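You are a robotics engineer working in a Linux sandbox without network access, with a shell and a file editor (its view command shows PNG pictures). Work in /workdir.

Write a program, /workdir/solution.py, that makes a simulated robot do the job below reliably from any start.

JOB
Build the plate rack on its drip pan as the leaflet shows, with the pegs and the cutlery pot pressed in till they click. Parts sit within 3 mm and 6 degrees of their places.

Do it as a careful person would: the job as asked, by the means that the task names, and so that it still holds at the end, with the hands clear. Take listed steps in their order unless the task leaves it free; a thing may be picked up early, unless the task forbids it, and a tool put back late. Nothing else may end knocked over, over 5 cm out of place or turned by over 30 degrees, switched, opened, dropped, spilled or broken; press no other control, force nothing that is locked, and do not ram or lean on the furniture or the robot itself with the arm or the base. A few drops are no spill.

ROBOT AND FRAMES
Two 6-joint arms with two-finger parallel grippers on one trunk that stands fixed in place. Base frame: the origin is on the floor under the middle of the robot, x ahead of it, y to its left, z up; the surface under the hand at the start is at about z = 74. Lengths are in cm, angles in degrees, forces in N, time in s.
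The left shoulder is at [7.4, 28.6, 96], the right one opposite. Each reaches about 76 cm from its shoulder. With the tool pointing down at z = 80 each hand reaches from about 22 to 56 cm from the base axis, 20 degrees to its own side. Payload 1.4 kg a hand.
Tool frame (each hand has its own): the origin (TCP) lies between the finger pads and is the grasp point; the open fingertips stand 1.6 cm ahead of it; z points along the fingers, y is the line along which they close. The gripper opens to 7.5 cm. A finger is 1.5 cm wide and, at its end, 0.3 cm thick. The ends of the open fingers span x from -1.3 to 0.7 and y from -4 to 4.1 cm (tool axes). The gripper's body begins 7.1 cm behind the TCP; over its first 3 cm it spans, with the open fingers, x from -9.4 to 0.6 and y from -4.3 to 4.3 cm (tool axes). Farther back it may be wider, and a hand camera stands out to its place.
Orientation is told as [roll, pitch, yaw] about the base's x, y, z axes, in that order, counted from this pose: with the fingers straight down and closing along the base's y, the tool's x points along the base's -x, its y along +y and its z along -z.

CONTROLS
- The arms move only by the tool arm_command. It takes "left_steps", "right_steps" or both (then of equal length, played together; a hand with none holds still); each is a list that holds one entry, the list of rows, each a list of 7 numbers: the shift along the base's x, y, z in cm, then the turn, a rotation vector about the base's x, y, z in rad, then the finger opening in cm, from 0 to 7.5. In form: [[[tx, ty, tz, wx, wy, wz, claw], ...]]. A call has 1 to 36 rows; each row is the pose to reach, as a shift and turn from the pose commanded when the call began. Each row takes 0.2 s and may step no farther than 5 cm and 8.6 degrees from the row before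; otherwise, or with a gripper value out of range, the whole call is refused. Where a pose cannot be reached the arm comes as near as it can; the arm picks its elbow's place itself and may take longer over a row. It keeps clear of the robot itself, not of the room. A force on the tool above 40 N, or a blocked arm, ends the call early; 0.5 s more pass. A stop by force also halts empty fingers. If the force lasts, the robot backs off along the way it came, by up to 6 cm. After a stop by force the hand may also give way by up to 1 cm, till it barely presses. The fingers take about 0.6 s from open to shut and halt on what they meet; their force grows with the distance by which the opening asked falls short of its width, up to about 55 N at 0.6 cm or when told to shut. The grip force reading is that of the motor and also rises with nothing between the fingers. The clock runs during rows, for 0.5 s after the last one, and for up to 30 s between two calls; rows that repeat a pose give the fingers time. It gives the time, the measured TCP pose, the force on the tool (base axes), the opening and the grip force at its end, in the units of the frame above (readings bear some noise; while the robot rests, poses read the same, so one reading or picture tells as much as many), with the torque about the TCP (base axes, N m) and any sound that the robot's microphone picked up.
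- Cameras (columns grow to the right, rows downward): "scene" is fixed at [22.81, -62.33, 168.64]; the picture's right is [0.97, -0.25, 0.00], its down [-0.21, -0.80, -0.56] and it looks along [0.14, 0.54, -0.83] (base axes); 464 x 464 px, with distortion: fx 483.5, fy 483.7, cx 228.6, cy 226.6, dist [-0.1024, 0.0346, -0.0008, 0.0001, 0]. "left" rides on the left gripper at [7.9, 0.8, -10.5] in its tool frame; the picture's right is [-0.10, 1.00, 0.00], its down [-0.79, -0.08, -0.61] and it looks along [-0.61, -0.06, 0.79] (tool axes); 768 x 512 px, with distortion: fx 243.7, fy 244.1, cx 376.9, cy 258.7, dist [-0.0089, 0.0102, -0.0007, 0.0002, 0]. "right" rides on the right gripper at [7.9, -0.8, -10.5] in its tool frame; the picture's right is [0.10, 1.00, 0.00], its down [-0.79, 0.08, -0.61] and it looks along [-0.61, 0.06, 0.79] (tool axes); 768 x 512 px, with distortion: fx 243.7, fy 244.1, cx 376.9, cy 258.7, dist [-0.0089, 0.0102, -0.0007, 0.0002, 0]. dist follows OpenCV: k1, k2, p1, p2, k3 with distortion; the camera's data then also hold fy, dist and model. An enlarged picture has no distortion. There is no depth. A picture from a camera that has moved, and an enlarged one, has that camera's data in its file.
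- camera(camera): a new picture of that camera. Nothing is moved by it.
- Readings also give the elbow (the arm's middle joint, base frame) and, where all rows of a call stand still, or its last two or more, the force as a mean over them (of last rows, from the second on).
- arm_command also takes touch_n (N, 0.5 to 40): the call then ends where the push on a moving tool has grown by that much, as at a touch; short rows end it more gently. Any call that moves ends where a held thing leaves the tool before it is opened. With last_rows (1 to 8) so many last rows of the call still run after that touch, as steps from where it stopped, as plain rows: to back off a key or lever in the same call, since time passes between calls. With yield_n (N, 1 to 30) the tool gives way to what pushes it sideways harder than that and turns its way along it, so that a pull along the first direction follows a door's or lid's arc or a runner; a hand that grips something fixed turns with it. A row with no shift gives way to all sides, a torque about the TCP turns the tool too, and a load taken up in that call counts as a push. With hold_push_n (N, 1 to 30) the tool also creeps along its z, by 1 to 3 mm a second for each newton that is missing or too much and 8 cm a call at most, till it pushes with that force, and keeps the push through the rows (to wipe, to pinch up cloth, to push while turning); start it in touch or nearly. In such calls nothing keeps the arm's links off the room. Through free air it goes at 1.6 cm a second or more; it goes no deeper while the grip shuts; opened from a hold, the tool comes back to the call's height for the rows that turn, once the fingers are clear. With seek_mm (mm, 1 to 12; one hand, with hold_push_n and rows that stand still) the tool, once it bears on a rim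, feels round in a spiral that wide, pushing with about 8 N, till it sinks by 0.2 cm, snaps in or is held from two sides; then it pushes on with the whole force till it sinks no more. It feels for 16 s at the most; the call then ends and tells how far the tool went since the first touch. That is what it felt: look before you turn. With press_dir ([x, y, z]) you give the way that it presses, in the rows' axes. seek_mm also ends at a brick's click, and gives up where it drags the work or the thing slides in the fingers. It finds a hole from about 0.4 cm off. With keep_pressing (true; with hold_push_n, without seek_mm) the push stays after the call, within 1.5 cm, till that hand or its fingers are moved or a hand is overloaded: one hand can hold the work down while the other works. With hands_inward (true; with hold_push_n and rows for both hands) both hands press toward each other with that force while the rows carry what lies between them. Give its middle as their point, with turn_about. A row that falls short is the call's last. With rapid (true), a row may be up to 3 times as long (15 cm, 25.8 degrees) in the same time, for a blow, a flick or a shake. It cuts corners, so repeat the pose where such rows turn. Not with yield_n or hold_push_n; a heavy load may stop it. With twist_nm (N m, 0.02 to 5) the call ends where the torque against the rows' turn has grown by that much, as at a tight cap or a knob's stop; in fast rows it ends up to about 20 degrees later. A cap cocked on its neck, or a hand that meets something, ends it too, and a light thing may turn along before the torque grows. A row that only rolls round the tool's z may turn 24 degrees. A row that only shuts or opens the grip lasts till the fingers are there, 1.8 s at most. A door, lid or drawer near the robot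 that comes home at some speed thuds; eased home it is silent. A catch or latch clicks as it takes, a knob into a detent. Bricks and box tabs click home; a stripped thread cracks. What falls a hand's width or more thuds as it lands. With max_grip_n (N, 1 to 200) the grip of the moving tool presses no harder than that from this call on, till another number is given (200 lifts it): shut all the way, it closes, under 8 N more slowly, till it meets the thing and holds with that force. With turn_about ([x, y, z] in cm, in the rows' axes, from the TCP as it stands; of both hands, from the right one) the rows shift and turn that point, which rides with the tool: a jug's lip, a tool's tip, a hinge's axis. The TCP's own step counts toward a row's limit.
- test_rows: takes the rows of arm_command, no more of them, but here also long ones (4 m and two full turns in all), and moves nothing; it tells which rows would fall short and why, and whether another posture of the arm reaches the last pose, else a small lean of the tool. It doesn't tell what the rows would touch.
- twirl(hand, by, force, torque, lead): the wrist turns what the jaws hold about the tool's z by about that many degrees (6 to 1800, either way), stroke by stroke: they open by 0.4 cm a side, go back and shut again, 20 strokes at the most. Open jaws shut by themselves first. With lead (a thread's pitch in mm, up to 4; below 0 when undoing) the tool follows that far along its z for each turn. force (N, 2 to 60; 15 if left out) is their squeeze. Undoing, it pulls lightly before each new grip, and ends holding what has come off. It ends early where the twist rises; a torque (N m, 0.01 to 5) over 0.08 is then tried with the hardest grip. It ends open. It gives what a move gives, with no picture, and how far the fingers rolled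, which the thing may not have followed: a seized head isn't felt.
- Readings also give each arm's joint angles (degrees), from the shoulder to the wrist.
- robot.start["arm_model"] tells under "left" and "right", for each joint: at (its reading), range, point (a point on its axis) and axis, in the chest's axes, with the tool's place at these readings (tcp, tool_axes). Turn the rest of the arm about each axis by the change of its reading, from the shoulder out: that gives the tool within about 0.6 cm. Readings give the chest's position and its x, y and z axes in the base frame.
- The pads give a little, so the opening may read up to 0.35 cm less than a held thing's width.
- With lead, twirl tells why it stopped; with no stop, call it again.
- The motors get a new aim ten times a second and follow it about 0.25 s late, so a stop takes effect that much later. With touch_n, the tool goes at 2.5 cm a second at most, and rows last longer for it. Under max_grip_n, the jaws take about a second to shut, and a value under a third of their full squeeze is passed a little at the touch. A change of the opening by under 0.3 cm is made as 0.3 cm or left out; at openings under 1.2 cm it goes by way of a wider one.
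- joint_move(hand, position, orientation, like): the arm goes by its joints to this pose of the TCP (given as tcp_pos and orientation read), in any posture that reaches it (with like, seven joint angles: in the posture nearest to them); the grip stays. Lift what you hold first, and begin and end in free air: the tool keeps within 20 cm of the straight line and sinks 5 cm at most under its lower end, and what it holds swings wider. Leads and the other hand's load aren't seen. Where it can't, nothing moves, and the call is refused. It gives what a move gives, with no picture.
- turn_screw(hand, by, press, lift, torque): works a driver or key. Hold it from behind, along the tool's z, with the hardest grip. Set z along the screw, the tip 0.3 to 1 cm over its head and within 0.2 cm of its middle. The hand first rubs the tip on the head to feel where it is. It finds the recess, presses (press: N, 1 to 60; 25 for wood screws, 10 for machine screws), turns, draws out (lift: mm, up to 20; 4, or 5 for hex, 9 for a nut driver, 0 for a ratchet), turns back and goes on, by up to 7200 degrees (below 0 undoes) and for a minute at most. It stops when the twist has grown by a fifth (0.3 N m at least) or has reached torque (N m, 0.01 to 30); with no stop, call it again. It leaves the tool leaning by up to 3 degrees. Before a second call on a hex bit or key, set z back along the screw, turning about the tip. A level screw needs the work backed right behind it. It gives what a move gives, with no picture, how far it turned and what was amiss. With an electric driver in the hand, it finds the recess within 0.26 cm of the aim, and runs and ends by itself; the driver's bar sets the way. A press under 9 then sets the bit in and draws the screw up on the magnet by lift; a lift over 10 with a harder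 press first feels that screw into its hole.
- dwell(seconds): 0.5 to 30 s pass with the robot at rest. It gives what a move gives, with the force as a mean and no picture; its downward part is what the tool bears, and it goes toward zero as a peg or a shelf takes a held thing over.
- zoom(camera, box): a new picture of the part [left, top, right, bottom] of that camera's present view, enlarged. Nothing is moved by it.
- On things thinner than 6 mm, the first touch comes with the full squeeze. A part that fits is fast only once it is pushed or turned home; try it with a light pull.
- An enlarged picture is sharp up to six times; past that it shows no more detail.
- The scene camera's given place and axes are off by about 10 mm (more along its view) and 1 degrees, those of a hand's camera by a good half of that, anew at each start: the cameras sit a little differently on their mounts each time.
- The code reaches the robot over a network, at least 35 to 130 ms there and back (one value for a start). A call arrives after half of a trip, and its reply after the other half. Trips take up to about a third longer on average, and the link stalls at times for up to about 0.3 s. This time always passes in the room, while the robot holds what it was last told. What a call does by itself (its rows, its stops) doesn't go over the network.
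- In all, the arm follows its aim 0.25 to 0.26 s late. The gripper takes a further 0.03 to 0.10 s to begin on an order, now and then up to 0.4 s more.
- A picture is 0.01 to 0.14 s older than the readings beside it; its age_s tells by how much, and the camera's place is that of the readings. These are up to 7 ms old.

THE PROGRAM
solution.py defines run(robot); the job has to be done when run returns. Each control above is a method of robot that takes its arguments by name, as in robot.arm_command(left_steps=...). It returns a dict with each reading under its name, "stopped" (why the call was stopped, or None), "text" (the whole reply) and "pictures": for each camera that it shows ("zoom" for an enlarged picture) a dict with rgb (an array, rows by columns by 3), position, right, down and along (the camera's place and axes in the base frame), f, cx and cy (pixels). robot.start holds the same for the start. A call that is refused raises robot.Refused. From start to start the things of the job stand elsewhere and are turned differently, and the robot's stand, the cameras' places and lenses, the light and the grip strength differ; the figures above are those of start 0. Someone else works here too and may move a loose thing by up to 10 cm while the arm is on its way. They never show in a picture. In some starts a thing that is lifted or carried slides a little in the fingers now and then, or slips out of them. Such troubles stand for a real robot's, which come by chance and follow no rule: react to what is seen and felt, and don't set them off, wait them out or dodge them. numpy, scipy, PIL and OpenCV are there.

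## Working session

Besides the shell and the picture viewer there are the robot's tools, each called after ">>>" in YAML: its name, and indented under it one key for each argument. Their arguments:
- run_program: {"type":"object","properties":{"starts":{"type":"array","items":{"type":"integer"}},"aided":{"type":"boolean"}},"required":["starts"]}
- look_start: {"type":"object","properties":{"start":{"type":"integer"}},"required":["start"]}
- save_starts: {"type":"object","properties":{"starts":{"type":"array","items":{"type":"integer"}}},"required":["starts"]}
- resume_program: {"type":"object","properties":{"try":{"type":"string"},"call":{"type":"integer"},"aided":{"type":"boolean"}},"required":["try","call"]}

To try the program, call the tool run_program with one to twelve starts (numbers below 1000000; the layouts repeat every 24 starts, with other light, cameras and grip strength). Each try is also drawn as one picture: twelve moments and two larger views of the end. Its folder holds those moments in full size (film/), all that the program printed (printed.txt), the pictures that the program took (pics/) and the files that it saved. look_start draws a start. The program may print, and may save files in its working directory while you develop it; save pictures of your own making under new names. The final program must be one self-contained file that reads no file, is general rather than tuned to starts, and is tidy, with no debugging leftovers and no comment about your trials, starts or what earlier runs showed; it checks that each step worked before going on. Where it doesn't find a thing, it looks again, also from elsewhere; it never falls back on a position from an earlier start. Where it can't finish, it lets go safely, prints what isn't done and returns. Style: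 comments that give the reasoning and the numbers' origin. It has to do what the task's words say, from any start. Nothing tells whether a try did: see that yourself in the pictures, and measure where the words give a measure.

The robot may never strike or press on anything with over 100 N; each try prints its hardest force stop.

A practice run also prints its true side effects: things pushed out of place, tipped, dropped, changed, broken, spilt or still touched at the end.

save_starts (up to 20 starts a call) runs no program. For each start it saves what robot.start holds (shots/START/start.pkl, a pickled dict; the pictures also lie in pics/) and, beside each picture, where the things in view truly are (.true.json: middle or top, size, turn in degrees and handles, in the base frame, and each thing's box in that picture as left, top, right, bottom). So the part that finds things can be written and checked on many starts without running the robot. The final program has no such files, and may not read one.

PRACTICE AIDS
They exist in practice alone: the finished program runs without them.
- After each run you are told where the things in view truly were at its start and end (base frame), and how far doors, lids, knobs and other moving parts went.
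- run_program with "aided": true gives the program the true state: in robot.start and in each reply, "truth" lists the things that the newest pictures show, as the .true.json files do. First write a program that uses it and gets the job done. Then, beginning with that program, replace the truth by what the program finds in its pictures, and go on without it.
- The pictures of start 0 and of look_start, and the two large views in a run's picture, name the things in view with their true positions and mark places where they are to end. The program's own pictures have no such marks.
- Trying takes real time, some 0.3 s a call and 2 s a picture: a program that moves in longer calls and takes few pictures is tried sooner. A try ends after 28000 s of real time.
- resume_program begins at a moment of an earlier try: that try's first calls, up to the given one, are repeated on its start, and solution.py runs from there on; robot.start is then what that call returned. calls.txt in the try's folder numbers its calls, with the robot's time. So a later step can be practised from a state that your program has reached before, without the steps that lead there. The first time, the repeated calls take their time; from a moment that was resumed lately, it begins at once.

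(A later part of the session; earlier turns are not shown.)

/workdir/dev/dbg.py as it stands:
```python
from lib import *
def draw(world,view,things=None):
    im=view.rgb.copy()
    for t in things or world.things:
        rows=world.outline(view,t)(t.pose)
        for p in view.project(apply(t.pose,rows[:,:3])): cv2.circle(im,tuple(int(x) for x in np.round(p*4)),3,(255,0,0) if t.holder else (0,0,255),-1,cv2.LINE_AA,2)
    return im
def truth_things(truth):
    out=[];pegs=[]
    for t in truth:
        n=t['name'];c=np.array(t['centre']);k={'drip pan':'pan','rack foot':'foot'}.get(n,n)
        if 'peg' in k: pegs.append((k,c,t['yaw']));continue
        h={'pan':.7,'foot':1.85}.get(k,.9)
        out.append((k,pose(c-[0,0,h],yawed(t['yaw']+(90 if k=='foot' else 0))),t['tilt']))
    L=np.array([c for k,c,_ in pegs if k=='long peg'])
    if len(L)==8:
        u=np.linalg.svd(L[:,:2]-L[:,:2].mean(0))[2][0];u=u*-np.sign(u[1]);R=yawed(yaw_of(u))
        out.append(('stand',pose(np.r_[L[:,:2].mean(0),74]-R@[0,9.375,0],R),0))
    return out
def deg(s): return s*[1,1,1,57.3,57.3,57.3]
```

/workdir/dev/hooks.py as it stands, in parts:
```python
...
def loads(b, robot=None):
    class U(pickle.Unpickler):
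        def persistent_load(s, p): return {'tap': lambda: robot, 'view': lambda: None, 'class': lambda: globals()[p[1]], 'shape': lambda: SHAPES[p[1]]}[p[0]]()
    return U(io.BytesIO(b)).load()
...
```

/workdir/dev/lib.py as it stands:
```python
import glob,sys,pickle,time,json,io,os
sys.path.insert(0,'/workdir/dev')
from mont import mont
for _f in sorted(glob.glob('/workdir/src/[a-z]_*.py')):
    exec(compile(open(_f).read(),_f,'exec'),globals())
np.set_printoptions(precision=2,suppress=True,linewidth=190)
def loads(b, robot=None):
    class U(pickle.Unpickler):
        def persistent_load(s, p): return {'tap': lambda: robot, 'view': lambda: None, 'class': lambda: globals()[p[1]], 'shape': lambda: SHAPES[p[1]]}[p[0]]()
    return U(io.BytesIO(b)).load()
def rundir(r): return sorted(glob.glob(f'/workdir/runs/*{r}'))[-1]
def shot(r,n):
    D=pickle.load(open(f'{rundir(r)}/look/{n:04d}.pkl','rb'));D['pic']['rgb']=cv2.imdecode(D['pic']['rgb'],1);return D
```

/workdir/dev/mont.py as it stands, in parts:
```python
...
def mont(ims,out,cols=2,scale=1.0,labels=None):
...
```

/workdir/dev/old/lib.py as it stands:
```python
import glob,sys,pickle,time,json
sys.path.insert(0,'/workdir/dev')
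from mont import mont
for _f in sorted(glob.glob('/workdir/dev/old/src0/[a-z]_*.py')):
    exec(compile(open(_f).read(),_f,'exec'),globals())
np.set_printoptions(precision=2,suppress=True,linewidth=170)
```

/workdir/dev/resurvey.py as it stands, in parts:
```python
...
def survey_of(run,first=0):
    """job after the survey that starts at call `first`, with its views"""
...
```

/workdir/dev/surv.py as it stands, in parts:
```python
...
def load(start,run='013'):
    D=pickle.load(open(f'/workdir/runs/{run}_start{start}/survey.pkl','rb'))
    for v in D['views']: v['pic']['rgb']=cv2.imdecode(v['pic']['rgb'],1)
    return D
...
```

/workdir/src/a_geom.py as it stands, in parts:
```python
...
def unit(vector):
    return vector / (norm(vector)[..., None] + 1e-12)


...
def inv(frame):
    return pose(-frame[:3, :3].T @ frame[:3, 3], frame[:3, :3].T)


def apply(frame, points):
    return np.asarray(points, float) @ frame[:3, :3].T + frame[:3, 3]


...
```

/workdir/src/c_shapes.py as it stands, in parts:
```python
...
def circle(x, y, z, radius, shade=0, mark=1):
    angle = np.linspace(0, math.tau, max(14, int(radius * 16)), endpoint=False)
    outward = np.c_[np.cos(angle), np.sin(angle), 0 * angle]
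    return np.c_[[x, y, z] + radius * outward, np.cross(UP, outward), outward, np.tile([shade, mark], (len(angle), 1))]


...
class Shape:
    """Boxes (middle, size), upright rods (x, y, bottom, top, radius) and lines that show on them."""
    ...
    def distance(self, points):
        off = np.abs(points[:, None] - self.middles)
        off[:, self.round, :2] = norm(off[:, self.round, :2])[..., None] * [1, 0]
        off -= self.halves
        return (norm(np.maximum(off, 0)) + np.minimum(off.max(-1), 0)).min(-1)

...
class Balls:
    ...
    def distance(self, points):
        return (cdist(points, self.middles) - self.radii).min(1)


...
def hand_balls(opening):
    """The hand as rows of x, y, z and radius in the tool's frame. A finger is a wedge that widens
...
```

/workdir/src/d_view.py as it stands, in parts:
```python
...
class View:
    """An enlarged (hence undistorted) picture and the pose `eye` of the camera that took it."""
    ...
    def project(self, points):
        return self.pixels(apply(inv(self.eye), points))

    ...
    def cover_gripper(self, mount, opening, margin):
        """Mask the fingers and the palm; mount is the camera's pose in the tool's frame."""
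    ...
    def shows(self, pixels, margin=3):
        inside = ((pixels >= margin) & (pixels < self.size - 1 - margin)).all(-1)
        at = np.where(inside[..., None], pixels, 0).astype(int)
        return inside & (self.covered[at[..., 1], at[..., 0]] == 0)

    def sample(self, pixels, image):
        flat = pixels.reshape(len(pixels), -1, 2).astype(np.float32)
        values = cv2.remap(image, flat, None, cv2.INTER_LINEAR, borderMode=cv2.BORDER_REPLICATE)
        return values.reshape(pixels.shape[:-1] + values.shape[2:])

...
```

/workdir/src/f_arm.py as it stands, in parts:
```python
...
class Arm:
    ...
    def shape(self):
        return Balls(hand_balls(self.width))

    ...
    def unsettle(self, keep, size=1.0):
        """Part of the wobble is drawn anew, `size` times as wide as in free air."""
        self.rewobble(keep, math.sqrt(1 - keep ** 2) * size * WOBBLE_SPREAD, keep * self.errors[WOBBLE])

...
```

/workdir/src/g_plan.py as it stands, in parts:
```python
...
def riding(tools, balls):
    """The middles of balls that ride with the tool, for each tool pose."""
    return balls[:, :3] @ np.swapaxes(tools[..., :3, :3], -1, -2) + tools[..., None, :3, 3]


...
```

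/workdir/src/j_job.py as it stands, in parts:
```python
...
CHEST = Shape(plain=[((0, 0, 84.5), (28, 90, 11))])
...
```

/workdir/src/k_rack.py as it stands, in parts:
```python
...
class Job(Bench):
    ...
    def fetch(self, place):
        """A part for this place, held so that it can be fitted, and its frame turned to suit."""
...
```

```bash
cd /workdir && cat > tmp/e.py <<'EOF'
import sys,re;sys.path.insert(0,'/workdir/dev')
from dbg import *
R=pickle.load(open('tmp/R.pkl','rb'))[2:]
B=hand_balls(4.0)
O=[]
for r in R:
    t=r[8];d=CHEST.distance(apply(t,B[:,:3]))-B[:,3];O.append((d[:-5].min(),d[-1],apply(t,B[-1,:3]),r))
for h,c,p,r in sorted(O,key=lambda o:-o[0]):
    if h>4.5 or c<1 or h<2.5: print('%.1f %.1f'%(h,c),p.round(1),r[1],r[2].round(1),r[6],r[7])
EOF
python tmp/e.py | cut -c1-170; grep -n CHEST -r src | head
```

```text
11.9 1.9 [18.3  6.7 84.6] l [29.5  4.5 76.3] [ 0.29 -0.06 -0.96] [-0.94  0.19 -0.29]
11.6 1.9 [18.3 -4.  84.7] l [29.3 -6.9 76.3] [ 0.28 -0.07 -0.96] [-0.93  0.24 -0.29]
11.2 0.6 [17.  28.7 86.2] l [27.1 28.7 76.3] [ 0.15 -0.   -0.99] [-0.99  0.   -0.15]
10.4 1.6 [18.  33.7 85.8] l [28.9 38.3 78. ] [ 0.31  0.13 -0.94] [-0.87 -0.36 -0.34]
10.3 2.4 [ 18.8 -23.4  84.9] r [ 28.5 -28.9  76.3] [ 0.23 -0.13 -0.96] [-0.84  0.48 -0.27]
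10.2 1.6 [18.  -6.1 85.6] r [ 27.7 -10.3  76.3] [ 0.19 -0.08 -0.98] [-0.9   0.39 -0.2 ]
9.8 2.4 [ 18.8 -19.1  83. ] r [ 29.4 -25.7  76.3] [ 0.36 -0.23 -0.91] [-0.77  0.48 -0.42]
9.8 -0.3 [16.1  4.7 86.9] r [29.4  5.3 82. ] [ 0.54  0.03 -0.84] [-0.84 -0.04 -0.54]
9.4 1.6 [18.  -6.  85.6] r [ 27.2 -11.3  76.3] [ 0.17 -0.1  -0.98] [-0.85  0.49 -0.2 ]
8.1 2.7 [19.1 30.1 83.2] l [28.2 39.6 78. ] [ 0.36  0.38 -0.85] [-0.59 -0.62 -0.52]
7.9 1.6 [18.  -1.1 82.6] l [29.2 -8.4 78. ] [ 0.47 -0.31 -0.83] [-0.69  0.45 -0.56]
7.8 1.2 [17.6  1.  85.4] r [26.   7.8 76.3] [ 0.17  0.14 -0.97] [-0.76 -0.61 -0.22]
7.7 1.5 [ 17.9 -16.3  85.4] r [28.6 -7.7 82. ] [ 0.49  0.4  -0.77] [-0.6  -0.49 -0.63]
7.3 1.3 [17.7 40.  84.1] l [27.1 31.4 78. ] [ 0.34 -0.31 -0.89] [-0.65  0.6  -0.46]
7.2 2.2 [ 18.6 -27.9  85.4] r [ 25.7 -36.1  76.3] [ 0.15 -0.17 -0.97] [-0.64  0.74 -0.23]
7.1 0.1 [16.5 20.3 86.7] l [24.4 25.9 76.3] [ 0.09  0.06 -0.99] [-0.81 -0.57 -0.1 ]
6.7 2.2 [ 18.6 -25.6  85.5] r [ 25.2 -33.9  76.3] [ 0.13 -0.17 -0.98] [-0.61  0.77 -0.21]
6.0 1.2 [17.6  7.8 82.3] r [25.8 17.6 76.3] [ 0.3   0.36 -0.88] [-0.57 -0.68 -0.47]
5.3 2.7 [19.1 28.9 80.8] l [25.3 40.8 76.3] [ 0.26  0.5  -0.82] [-0.38 -0.73 -0.57]
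5.3 1.1 [17.5 37.8 81.2] l [25.4 27.1 76.3] [ 0.32 -0.44 -0.84] [-0.5   0.68 -0.54]
5.2 0.2 [16.6  1.5 86.6] r [23.1  8.7 76.3] [ 0.08  0.08 -0.99] [-0.67 -0.74 -0.11]
5.0 -5.4 [11.  19.9 86.8] l [20.5 19.5 76.3] [ 0.09 -0.   -1.  ] [-0.99  0.04 -0.09]
4.9 1.5 [17.9 11.  78.6] r [29.3 19.1 76.3] [ 0.57  0.4  -0.72] [-0.59 -0.42 -0.69]
4.2 0.9 [17.3 24.4 87.6] l [21.9 31.5 76.3] [ 0.  0. -1.] [-0.54 -0.84 -0.  ]
4.2 0.2 [16.6 15.7 88.6] l [22.1  8.1 78. ] [ 0.05 -0.07 -1.  ] [-0.59  0.81 -0.08]
4.2 -1.0 [ 15.4 -13.4  86.7] r [ 21.9 -20.4  76.3] [ 0.07 -0.07 -1.  ] [-0.68  0.73 -0.1 ]
4.1 0.1 [ 16.5 -14.   87.5] r [ 21.7 -20.9  76.3] [ 0.01 -0.01 -1.  ] [-0.6   0.8  -0.02]
4.1 -0.0 [ 16.4 -10.5  88.7] r [ 20.9 -15.6  76.3] [-0.09  0.1  -0.99] [-0.65  0.74  0.14]
4.1 -0.2 [16.2 33.4 88.5] l [20.9 38.7 76.3] [-0.08 -0.09 -0.99] [-0.66 -0.74  0.12]
3.9 -2.0 [ 14.4 -21.9  87. ] r [ 21.3 -15.8  76.3] [ 0.05  0.05 -1.  ] [-0.75 -0.66 -0.07]
3.9 -1.4 [15.   5.8 87.6] r [22.1 13.3 78. ] [ 0.12  0.13 -0.98] [-0.68 -0.71 -0.18]
3.9 -1.6 [14.8 29.5 89. ] l [19.7 33.1 76.3] [-0.16 -0.12 -0.98] [-0.79 -0.58  0.19]
3.9 -2.5 [ 13.9 -39.1  88. ] r [ 20.3 -34.5  76.3] [-0.04 -0.03 -1.  ] [-0.81 -0.58  0.05]
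3.8 -2.2 [14.2 12.3 88. ] l [20.4 17.2 76.3] [-0.04 -0.03 -1.  ] [-0.78 -0.62  0.05]
3.8 0.2 [16.6  3.6 90. ] l [19.3  1.4 76.3] [-0.3   0.24 -0.92] [-0.71  0.59  0.38]
3.8 -3.4 [13.   9.  87.5] l [20.3  4.4 76.3] [ 0.01 -0.   -1.  ] [-0.85  0.53 -0.01]
3.8 -1.1 [ 15.3 -33.7  89.5] r [ 19.4 -30.6  76.3] [-0.22 -0.16 -0.96] [-0.77 -0.58  0.27]
3.6 -3.6 [ 12.8 -18.1  87.7] r [ 20.  -22.4  76.3] [-0.01  0.   -1.  ] [-0.86  0.52  0.01]
3.6 -3.6 [ 12.8 -29.6  87.2] r [ 21.6 -35.8  78. ] [ 0.18 -0.12 -0.98] [-0.8   0.56 -0.22]
3.5 0.3 [ 11.  -33.8  92.7] r [ 21.7 -25.9  88. ] [ 0.45  0.33 -0.83] [-0.67 -0.49 -0.55]
3.5 0.8 [14.  26.2 93.2] l [20.5 20.5 82. ] [ 0.01 -0.01 -1.  ] [-0.76  0.65 -0.01]
3.5 -5.5 [ 10.5 -38.3  86.9] r [ 19.6 -35.9  76.3] [ 0.08  0.02 -1.  ] [-0.96 -0.25 -0.08]
3.4 -4.6 [ 11.5 -40.8  87.8] r [ 19.2 -37.8  76.3] [-0.02 -0.01 -1.  ] [-0.93 -0.36  0.02]
3.4 -2.5 [13.9 42.1 89.5] l [18.5 39.8 76.3] [-0.24  0.12 -0.96] [-0.87  0.42  0.27]
3.3 -4.4 [11.2 40.  88. ] l [18.7 37.6 76.3] [-0.05  0.02 -1.  ] [-0.95  0.3   0.05]
3.3 -4.8 [ 11.6 -15.4  86.8] r [ 21.3 -20.7  78. ] [ 0.22 -0.12 -0.97] [-0.85  0.46 -0.25]
3.2 -3.8 [ 11.  -14.9  88.6] r [ 19.7 -18.4  78. ] [ 0.08 -0.03 -1.  ] [-0.92  0.37 -0.08]
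3.2 0.5 [ 12.  -38.6  92.9] r [ 19.8 -34.1  82. ] [ 0.04  0.02 -1.  ] [-0.87 -0.49 -0.05]
3.1 -2.2 [11.5 26.4 90.2] l [18.3 24.3 78. ] [-0.11  0.03 -0.99] [-0.95  0.29  0.12]
3.1 -0.2 [12.8  0.4 92.2] l [20.6  6.4 82. ] [ 0.1   0.07 -0.99] [-0.79 -0.6  -0.12]
3.0 -1.4 [13.3 30.3 91. ] l [18.4 32.5 78. ] [-0.22 -0.09 -0.97] [-0.89 -0.38  0.24]
3.0 -2.8 [13.1 32.7 89.6] l [17.7 34.2 76.3] [-0.28 -0.09 -0.96] [-0.91 -0.3   0.29]
2.9 -0.4 [ 10.6 -47.   86.2] r [ 21.1 -42.4  78. ] [ 0.27  0.12 -0.95] [-0.88 -0.38 -0.3 ]
2.9 -0.9 [12.4  6.4 91.5] r [20.8  0.1 82. ] [ 0.15 -0.11 -0.98] [-0.79  0.59 -0.19]
2.9 -3.4 [11.6  0.5 89. ] l [17.6  1.9 76.3] [-0.19 -0.05 -0.98] [-0.95 -0.23  0.19]
2.8 0.6 [10.1 17.9 93. ] l [18.6 15.6 82. ] [ 0.03 -0.01 -1.  ] [-0.96  0.27 -0.03]
2.8 -2.2 [ 14.1 -26.3  90.1] r [ 17.2 -27.2  76.3] [-0.39  0.12 -0.91] [-0.88  0.26  0.4 ]
2.7 -1.4 [12.1  5.5 91. ] r [17.6  6.6 78. ] [-0.23 -0.05 -0.97] [-0.95 -0.2   0.24]
2.7 -2.5 [ 9.9 10.1 89.9] l [17.5 11.1 78. ] [-0.08 -0.01 -1.  ] [-0.99 -0.13  0.08]
2.5 -3.1 [13.3 26.1 87.3] l [22.6 16.8 82. ] [ 0.36 -0.36 -0.86] [-0.61  0.6  -0.52]
2.5 -2.5 [12.9 -4.3 89.9] l [16.6 -3.7 76.3] [-0.36 -0.06 -0.93] [-0.92 -0.15  0.37]
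2.3 -1.1 [ 9.8 -2.5 91.3] r [19.7 -6.2 82. ] [ 0.19 -0.07 -0.98] [-0.92  0.34 -0.2 ]
2.3 11.1 [ 27.5 -39.9  90. ] r [ 25.1 -42.6  76.3] [ 0.24  0.28 -0.93] [0.61 0.7  0.37]
2.3 10.6 [ 27.  -27.9  86.8] r [ 21.6 -40.   82. ] [-0.22 -0.5  -0.84] [ 0.34  0.76 -0.55]
2.3 -2.2 [10.6 -4.5 90.2] r [20.7  1.  82. ] [ 0.26  0.14 -0.95] [-0.84 -0.46 -0.3 ]
2.2 -3.0 [10.8 10.7 89.4] l [16.2 10.8 76.3] [-0.25 -0.   -0.97] [-0.97 -0.01  0.25]
2.2 -3.8 [11.4 11.9 88.6] r [21.7 19.1 82. ] [ 0.35  0.25 -0.9 ] [-0.74 -0.52 -0.43]
2.2 0.0 [ 8.4 -7.7 92.4] r [17.9 -8.6 82. ] [ 0.09 -0.01 -1.  ] [-0.99  0.1  -0.09]
2.1 17.0 [33.4 -7.4 81.2] l [ 21.1 -13.6  78. ] [-0.57 -0.29 -0.77] [ 0.69  0.34 -0.64]
1.8 11.2 [27.6 -7.5 88.8] r [22.1  3.7 82. ] [-0.18  0.37 -0.91] [ 0.4  -0.82 -0.41]
1.8 4.2 [19.  40.  94.2] l [19.  27.3 88. ] [-0.   -0.45 -0.89] [ 0.    0.89 -0.45]
1.8 6.6 [15.1 21.3 98.9] l [18.7 29.5 88. ] [ 0.02  0.04 -1.  ] [-0.4  -0.92 -0.04]
1.7 -0.2 [ 9.8 47.2 84.1] l [22.9 42.4 82. ] [ 0.66 -0.24 -0.71] [-0.67  0.25 -0.7 ]
1.3 16.2 [32.6 19.1 90. ] r [29.  19.7 76.3] [ 0.37 -0.06 -0.93] [ 0.91 -0.15  0.37]
1.3 13.9 [30.3 27.  88. ] l [21.7 17.6 82. ] [-0.31 -0.34 -0.89] [ 0.6   0.65 -0.47]
0.9 -3.8 [ 10.9 -38.3  88.6] r [ 16.7 -42.2  76.3] [-0.11  0.07 -0.99] [-0.83  0.55  0.13]
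0.2 7.5 [11.9 25.4 99.9] l [16.6 19.3 88. ] [-0.04  0.06 -1.  ] [-0.61  0.79  0.07]
-0.1 8.2 [ 12.   23.8 100.6] l [16.2 28.5 88. ] [-0.12 -0.13 -0.98] [-0.65 -0.74  0.18]
-0.1 1.1 [  9.2 -21.9  93.5] r [ 17.3 -11.7  88. ] [ 0.31  0.4  -0.86] [-0.54 -0.68 -0.51]
-0.3 6.5 [ 19.4 -27.1  97.1] r [ 16.9 -37.6  88. ] [-0.05 -0.22 -0.97] [ 0.23  0.95 -0.23]
-1.5 8.8 [  9.8  37.6 101.2] l [14.4 35.4 88. ] [-0.24  0.12 -0.96] [-0.86  0.43  0.27]
src/j_job.py:9:CHEST = Shape(plain=[((0, 0, 84.5), (28, 90, 11))])
src/j_job.py:52:        return Room([*solids, *leaflet, (CHEST, pose())])
```

```bash
cd /workdir && ls runs/020_start5 runs/020_start5/film | head -30; python - <<'EOF'
import cv2
a=cv2.imread('/workdir/runs/020_start5/film.png');print(a.shape)
EOF
```

```text
runs/020_start5:
calls.txt
film
film.png
pics
printed.txt
probe.pkl
solution.py

runs/020_start5/film:
00_0s.png
01_5s.png
02_5s.png
03_10s.png
04_10s.png
05_16s.png
06_16s.png
07_21s.png
08_21s.png
09_26s.png
10_26s.png
11_30s.png
(1000, 1280, 3)
```

View /workdir/runs/020_start5/film.png

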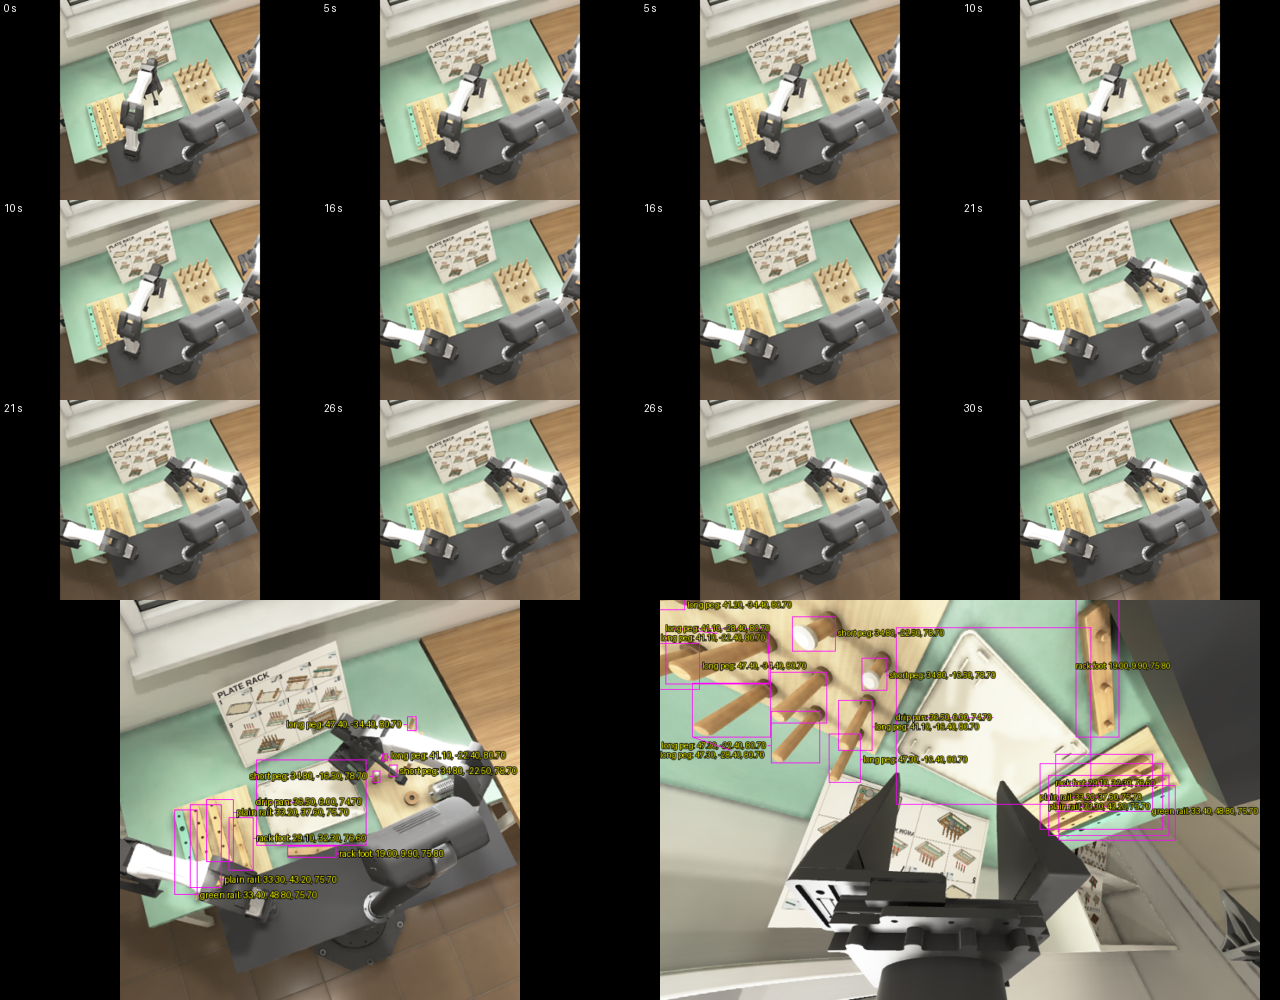

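```bash
cd /workdir && cat > tmp/e.py <<'EOF'
import sys;sys.path.insert(0,'/workdir/dev')
from resurvey import *
run='016_start5';job,views,_=survey_of(run);job=loads(open(rundir(run)+'/snap/0061_fetch.pkl','rb').read())
ims=[]
for n in (2,8,14,26,28,64):
    D=shot(run,n);a0=[a for a in loads(D['post']).arms if a.side==D['side']][0];arm=[a for a in job.arms if a.side==D['side']][0];arm.q=a0.q;arm.unsettle(0)
    v=View(D['pic'],arm.eye);im=np.uint8(255*(v.rgb/255.)**.5)
    for x,z,c in ((14,79,(255,0,0)),(14,82.5,(0,255,0)),(14,86,(0,0,255)),(14,90,(255,255,0))):
        P=np.linspace((x,-45,z),(x,45,z),91);P=P[apply(inv(v.eye),P)[:,2]>1]
        for p in v.project(P): cv2.circle(im,tuple(int(t) for t in p),2,c,-1)
    ims.append(im)
mont(ims,'tmp/a.png',3,.66)
EOF
python tmp/e.py
```

```text
(no output)
```

View /workdir/tmp/a.png

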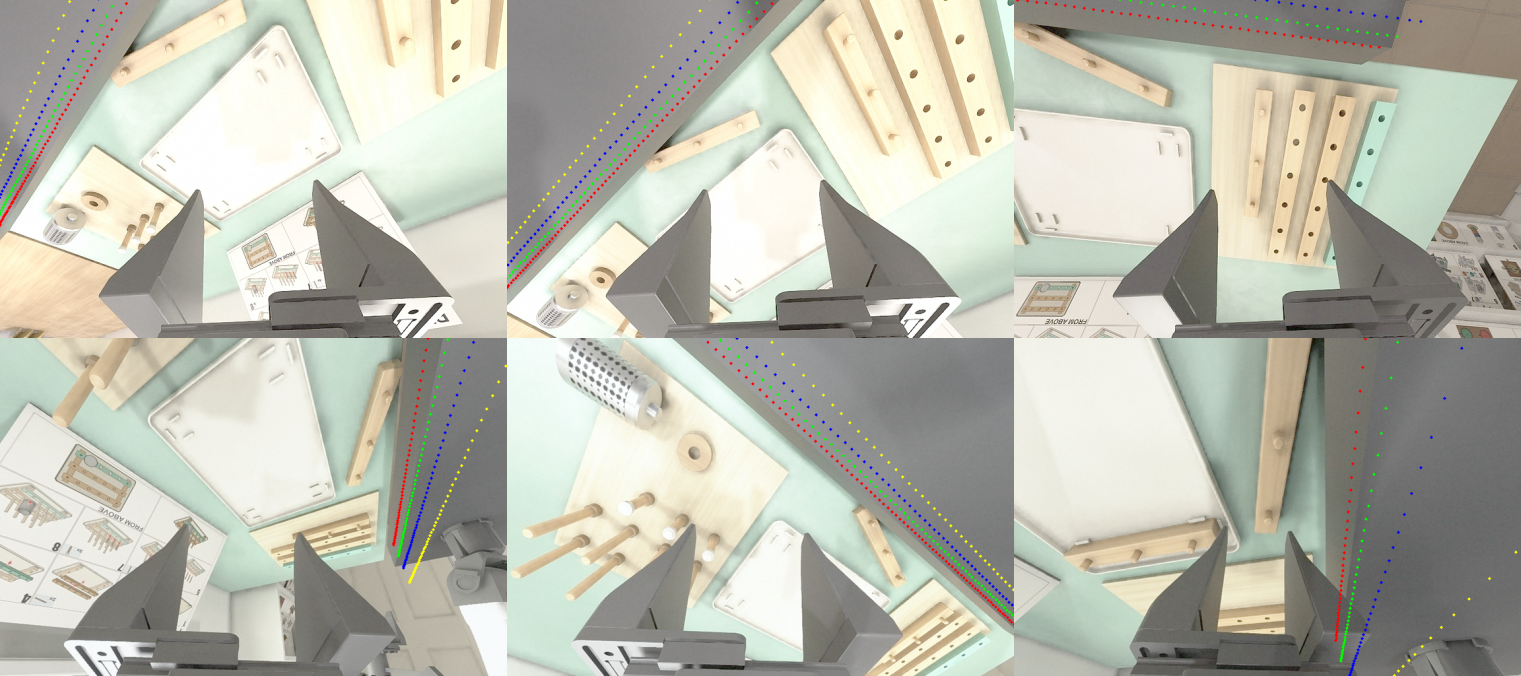

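```bash
cd /workdir && cat > tmp/e.py <<'EOF'
import sys;sys.path.insert(0,'/workdir/dev')
from resurvey import *
for run,snap,ns in (('016_start5','0061_fetch',(2,8,14,26,28,34,64,20)),('016_start3',None,None),('016_start9',None,None)):
  job=loads(open(sorted(glob.glob(rundir(run)+'/snap/*fetch.pkl'))[1],'rb').read())
  ns=ns or [int(f[-8:-4]) for f in sorted(glob.glob(rundir(run)+'/look/*.pkl'))[:20]]
  X,Z=np.arange(11,19,.2),np.arange(70,92,.2);S=np.zeros((len(X),len(Z)))
  for n in ns:
    D=shot(run,n);a0=[a for a in loads(D['post']).arms if a.side==D['side']][0];arm=[a for a in job.arms if a.side==D['side']][0];arm.q=a0.q;arm.unsettle(0)
    v=View(D['pic'],arm.eye);v.cover_gripper(arm.mount,arm.width,.3);g=cv2.GaussianBlur(np.log(v.rgb.mean(2).astype(np.float32)+8),(0,0),2)
    P=np.array([[np.linspace((x,-40,z),(x,40,z),81) for z in Z] for x in X]);px=v.project(P);ok=v.shows(px,6)&(apply(inv(v.eye),P)[...,2]>3)
    t=unit(np.gradient(px,axis=2));nn=t[...,::-1]*[1,-1];f=lambda p:v.sample(p.reshape(-1,81,2),g).reshape(ok.shape)
    d=np.clip(f(px+2*nn)-f(px-2*nn),-.1,.1)*ok;S+=abs(d.sum(-1))/(ok.sum(-1)+10)
  pk=np.argwhere(S==ndimage.maximum_filter(S,9));pk=pk[np.argsort(-S[tuple(pk.T)])[:4]]
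  print(run,[(round(X[i],1),round(Z[j],1),round(S[i,j],2)) for i,j in pk])
from scipy.optimize import least_squares
R=pickle.load(open('tmp/R.pkl','rb'));T=np.array([r[8] for r in R]);B=hand_balls(4.0);P=riding(T,B)
def model(p):
    box=Shape(plain=[((0,0,p[1]-5),(2*p[0],90,10))]);d=box.distance(P.reshape(-1,3)).reshape(P.shape[:2])-B[:,3]
    post=np.min([Shape(rods=[(7.4,y,80,p[4],p[3])]).distance(P.reshape(-1,3)).reshape(P.shape[:2])-B[:,3] for y in (-28.6,28.6)],0)
    return np.minimum(d,post).min(1)-p[2]
for p0 in ([14,82.5,3,4,96],[15,83,2,4,100]):
  p=least_squares(lambda p:np.r_[model(p),.1*(p-p0)],p0,loss='soft_l1',f_scale=.3).x;m=model(p);print(p,np.percentile(m,[0,5,25,50,75,95,100]))
for k in np.argsort(-m)[:14]: print(round(m[k],1),*R[k][1:3],*R[k][5:8])
EOF
python tmp/e.py | cut -c1-200
```

```text
016_start5 [(np.float64(15.0), np.float64(70.6), np.float64(0.51)), (np.float64(16.2), np.float64(79.8), np.float64(0.5)), (np.float64(16.0), np.float64(77.4), np.float64(0.48)), (np.float64(16.0), np
016_start3 [(np.float64(15.0), np.float64(74.0), np.float64(0.3)), (np.float64(18.0), np.float64(87.6), np.float64(0.27)), (np.float64(17.4), np.float64(79.8), np.float64(0.26)), (np.float64(18.8), np
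016_start9 [(np.float64(16.2), np.float64(79.6), np.float64(0.29)), (np.float64(17.2), np.float64(82.2), np.float64(0.29)), (np.float64(17.6), np.float64(72.6), np.float64(0.28)), (np.float64(16.8), n
[ 22.    89.05  -4.07   8.79 102.24] [-2.61 -1.76 -0.49  0.05  0.29  1.45  8.49]
[ 22.02  88.98  -4.07   8.06 107.98] [-2.63 -1.74 -0.46  0.06  0.31  1.43  8.55]
8.6 l [13.5   2.16 95.  ] [ 42.43 -92.53] [ 0.67  0.01 -0.74] [-0.74 -0.01 -0.68]
2.9 l [15.4  36.66 95.  ] [-2.13 59.2 ] [ 0.03 -0.03 -1.  ] [-0.77  0.64 -0.04]
2.2 l [22.7  43.56 78.  ] [-14.89 -44.8 ] [ 0.09 -0.34 -0.94] [ 0.25 -0.9   0.35]
1.8 l [16.   25.73 95.  ] [ -4.89 -41.17] [-0.1  -0.09 -0.99] [-0.74 -0.66  0.13]
1.7 l [13.5  36.14 95.  ] [ 0.58 27.73] [-0.02  0.   -1.  ] [-1.    0.03  0.02]
1.5 l [18.7  29.46 88.  ] [  1.89 -54.85] [ 0.02  0.04 -1.  ] [-0.4  -0.92 -0.04]
1.4 l [19.   27.29 88.  ] [-26.8   94.38] [-0.   -0.45 -0.89] [ 0.    0.89 -0.45]
1.4 l [14.4  35.35 88.  ] [ 8.09 30.57] [-0.24  0.12 -0.96] [-0.86  0.43  0.27]
1.4 r [ 16.9  -37.59  88.  ] [-11.94  65.93] [-0.05 -0.22 -0.97] [ 0.23  0.95 -0.23]
1.4 r [29.3  19.06 76.3 ] [-23.07  26.28] [ 0.57  0.4  -0.72] [-0.59 -0.42 -0.69]
1.0 r [ 25.1  -42.63  76.3 ] [20.78 71.05] [ 0.24  0.28 -0.93] [0.61 0.7  0.37]
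0.8 r [ 14.   -21.71  95.  ] [-19.19 111.25] [ 0.2  -0.29 -0.94] [-0.52  0.78 -0.35]
0.8 r [ 17.5  -29.72  95.  ] [ 22.34 -65.15] [ 0.23  0.34 -0.91] [-0.52 -0.75 -0.41]
0.8 r [ 17.4  -44.35  95.  ] [-24.45  32.58] [ 0.15 -0.63 -0.76] [-0.18  0.74 -0.65]
```

```bash
cd /workdir && cat > tmp/e.py <<'EOF'
import sys;sys.path.insert(0,'/workdir/dev')
from dbg import *
from scipy.optimize import least_squares
R=[r for r in pickle.load(open('tmp/R.pkl','rb')) if r[2][2]<83 and r[2][0]<29.2];T=np.array([r[8] for r in R])
def dist(P,x=16,z=80): return np.hypot(np.maximum(P[...,0]-x,0),np.maximum(P[...,2]-z,0))+np.minimum(0,np.maximum(P[...,0]-x,P[...,2]-z))
B=hand_balls(4.0);d=(dist(riding(T,B))-B[:,3]);print(len(R),'own balls',np.percentile(d.min(1),[0,5,25,50,75,95,100]))
for o in (0,7.5):
  B=hand_balls(o);d=(dist(riding(T,B))-B[:,3]);print(o,'own balls',np.percentile(d.min(1),[0,5,25,50,75,95,100]))
def model(p):
    B=np.array([(p[0],p[1]*y,p[2],p[3]) for y in(-1,1)]+[(p[4],p[5]*y,p[6],p[7]) for y in(-1,1)]+[(p[8],p[9]*y,p[10],p[11]) for y in(-1,1)]+[(p[12],0,p[13],p[14])])
    return (dist(riding(T,B))-B[:,3]).min(1)
p0=np.array([0,2,0,3,-8,3,-6,5,-1,3,-6,5,8.5,-11,5.])
p=least_squares(lambda p:np.r_[model(p),.05*(p-p0)],p0,loss='soft_l1',f_scale=.3).x;m=model(p);print(p,np.percentile(m,[0,5,25,50,75,95,100]))
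for k in np.argsort(-abs(m))[:8]: print(round(m[k],1),*R[k][1:3],*R[k][5:8])
B=hand_balls(4.0);d=(dist(riding(T,B))-B[:,3])
for k in np.argsort(-d.min(1))[::5]: print(round(d[k].min(),1),B[d[k].argmin()],*R[k][1:3],*R[k][6:8])
EOF
python tmp/e.py | cut -c1-200
```

```text
121 own balls [-1.21 -0.55  1.72  2.86  3.56  4.41  6.03]
0 own balls [-0.8  -0.1   2.12  3.7   4.77  5.91  6.97]
7.5 own balls [-2.47 -0.8   0.94  1.66  2.36  3.7   5.25]
[-0.2   6.12  1.73  0.48 -6.8   2.08 -3.15  4.97 -1.17  4.71 -2.34  2.5   9.07 -7.56  3.01] [-3.18 -1.28 -0.31  0.    0.28  1.11  1.96]
-3.2 r [ 16.7 -42.2  76.3] [ -1.38 -10.77] [-0.11  0.07 -0.99] [-0.83  0.55  0.13]
-2.4 r [ 25.1  -42.63  76.3 ] [20.78 71.05] [ 0.24  0.28 -0.93] [0.61 0.7  0.37]
-2.3 l [22.7  43.56 78.  ] [-14.89 -44.8 ] [ 0.09 -0.34 -0.94] [ 0.25 -0.9   0.35]
2.0 r [20.7   1.02 82.  ] [-10.38  35.57] [ 0.26  0.14 -0.95] [-0.84 -0.46 -0.3 ]
-2.0 l [22.9  42.42 82.  ] [-43.57  76.11] [ 0.66 -0.24 -0.71] [-0.67  0.25 -0.7 ]
1.9 r [21.7  19.05 82.  ] [-15.82  36.69] [ 0.35  0.25 -0.9 ] [-0.74 -0.52 -0.43]
1.6 r [19.7  -6.17 82.  ] [-11.48  78.45] [ 0.19 -0.07 -0.98] [-0.92  0.34 -0.2 ]
1.6 r [26.6  -6.11 82.  ] [ -8.33 -58.24] [ 0.08 -0.15 -0.99] [ 0.48 -0.86  0.17]
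6.0 [-8.4   3.2  -6.    1.25] r [26.6  -6.11 82.  ] [ 0.08 -0.15 -0.99] [ 0.48 -0.86  0.17]
4.4 [-6.93  3.   -4.93  1.05] r [26.8  13.37 78.  ] [-0.1   0.08 -0.99] [ 0.8  -0.59 -0.13]
4.2 [ 0.45 -2.15  1.4   0.2 ] l [22.5   8.94 82.  ] [ 0.03 -0.5  -0.86] [-0.05  0.86 -0.5 ]
4.1 [-4.    2.6  -2.8   0.65] r [ 23.7  -20.31  76.3 ] [-0.22  0.53 -0.82] [ 0.31 -0.75 -0.58]
3.8 [-2.   2.8 -3.4  0.8] l [22.9  41.54 78.  ] [-0.1   0.52 -0.85] [ 0.17 -0.83 -0.53]
3.7 [-4.   -2.6  -2.8   0.65] l [23.   16.35 76.3 ] [-0.3  -0.61 -0.74] [ 0.32  0.66 -0.68]
3.6 [  8.5   0.  -11.3   2.4] r [ 27.7  -10.31  76.3 ] [ 0.19 -0.08 -0.98] [-0.9   0.39 -0.2 ]
3.5 [ 0.   2.6 -2.6  0.6] r [ 22.5  -23.66  78.  ] [ 0.01  0.01 -1.  ] [-0.35 -0.94 -0.01]
3.3 [ 0.   2.6 -2.6  0.6] r [22.1  13.35 78.  ] [ 0.12  0.13 -0.98] [-0.68 -0.71 -0.18]
3.2 [ 0.45 -2.15  1.4   0.2 ] r [20.8  0.1 82. ] [ 0.15 -0.11 -0.98] [-0.79  0.59 -0.19]
3.1 [-8.4  -3.2  -6.    1.25] l [25.1   3.44 76.3 ] [-0.02 -0.05 -1.  ] [ 0.32  0.94 -0.05]
3.0 [-3.6  -3.25 -5.6   1.25] l [23.   24.69 76.3 ] [-0.   -0.06 -1.  ] [ 0.03  1.   -0.06]
2.9 [-0.6   3.25 -5.8   1.25] l [23.1  25.81 76.3 ] [ 0.07  0.34 -0.94] [-0.2  -0.92 -0.35]
2.7 [-0.3   2.92 -4.2   0.93] l [21.9  31.52 76.3 ] [ 0.  0. -1.] [-0.54 -0.84 -0.  ]
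2.5 [-2.48  2.35 -0.92  0.4 ] r [21.2   8.54 78.  ] [-0.57  0.39 -0.73] [ 0.6  -0.41 -0.69]
2.3 [-8.4  -3.2  -6.    1.25] l [28.6   3.31 78.  ] [ 0.21  0.21 -0.96] [0.68 0.67 0.29]
2.1 [-0.3  -2.92 -4.2   0.93] l [20.3   4.42 76.3 ] [ 0.01 -0.   -1.  ] [-0.85  0.53 -0.01]
2.0 [ 0.  -2.6 -2.6  0.6] r [ 19.7  -18.41  78.  ] [ 0.08 -0.03 -1.  ] [-0.92  0.37 -0.08]
1.7 [  8.5   0.  -11.3   2.4] l [22.9  42.42 82.  ] [ 0.66 -0.24 -0.71] [-0.67  0.25 -0.7 ]
1.4 [ 0.45 -2.15  1.4   0.2 ] l [18.9 41.5 82. ] [-0.25  0.1  -0.96] [-0.89  0.36  0.26]
1.0 [ 0.45 -2.15  1.4   0.2 ] l [19.3  1.4 76.3] [-0.3   0.24 -0.92] [-0.71  0.59  0.38]
0.6 [ 0.45 -2.15  1.4   0.2 ] l [18.5  39.84 76.3 ] [-0.24  0.12 -0.96] [-0.87  0.42  0.27]
0.2 [0.45 2.15 1.4  0.2 ] l [17.6   1.92 76.3 ] [-0.19 -0.05 -0.98] [-0.95 -0.23  0.19]
-0.6 [  8.5   0.  -11.3   2.4] r [ 23.8  -25.87  76.3 ] [ 0.26  0.51 -0.82] [-0.38 -0.73 -0.57]
-1.2 [ 0.45 -2.15  1.4   0.2 ] r [ 16.7 -42.2  76.3] [-0.11  0.07 -0.99] [-0.83  0.55  0.13]
```

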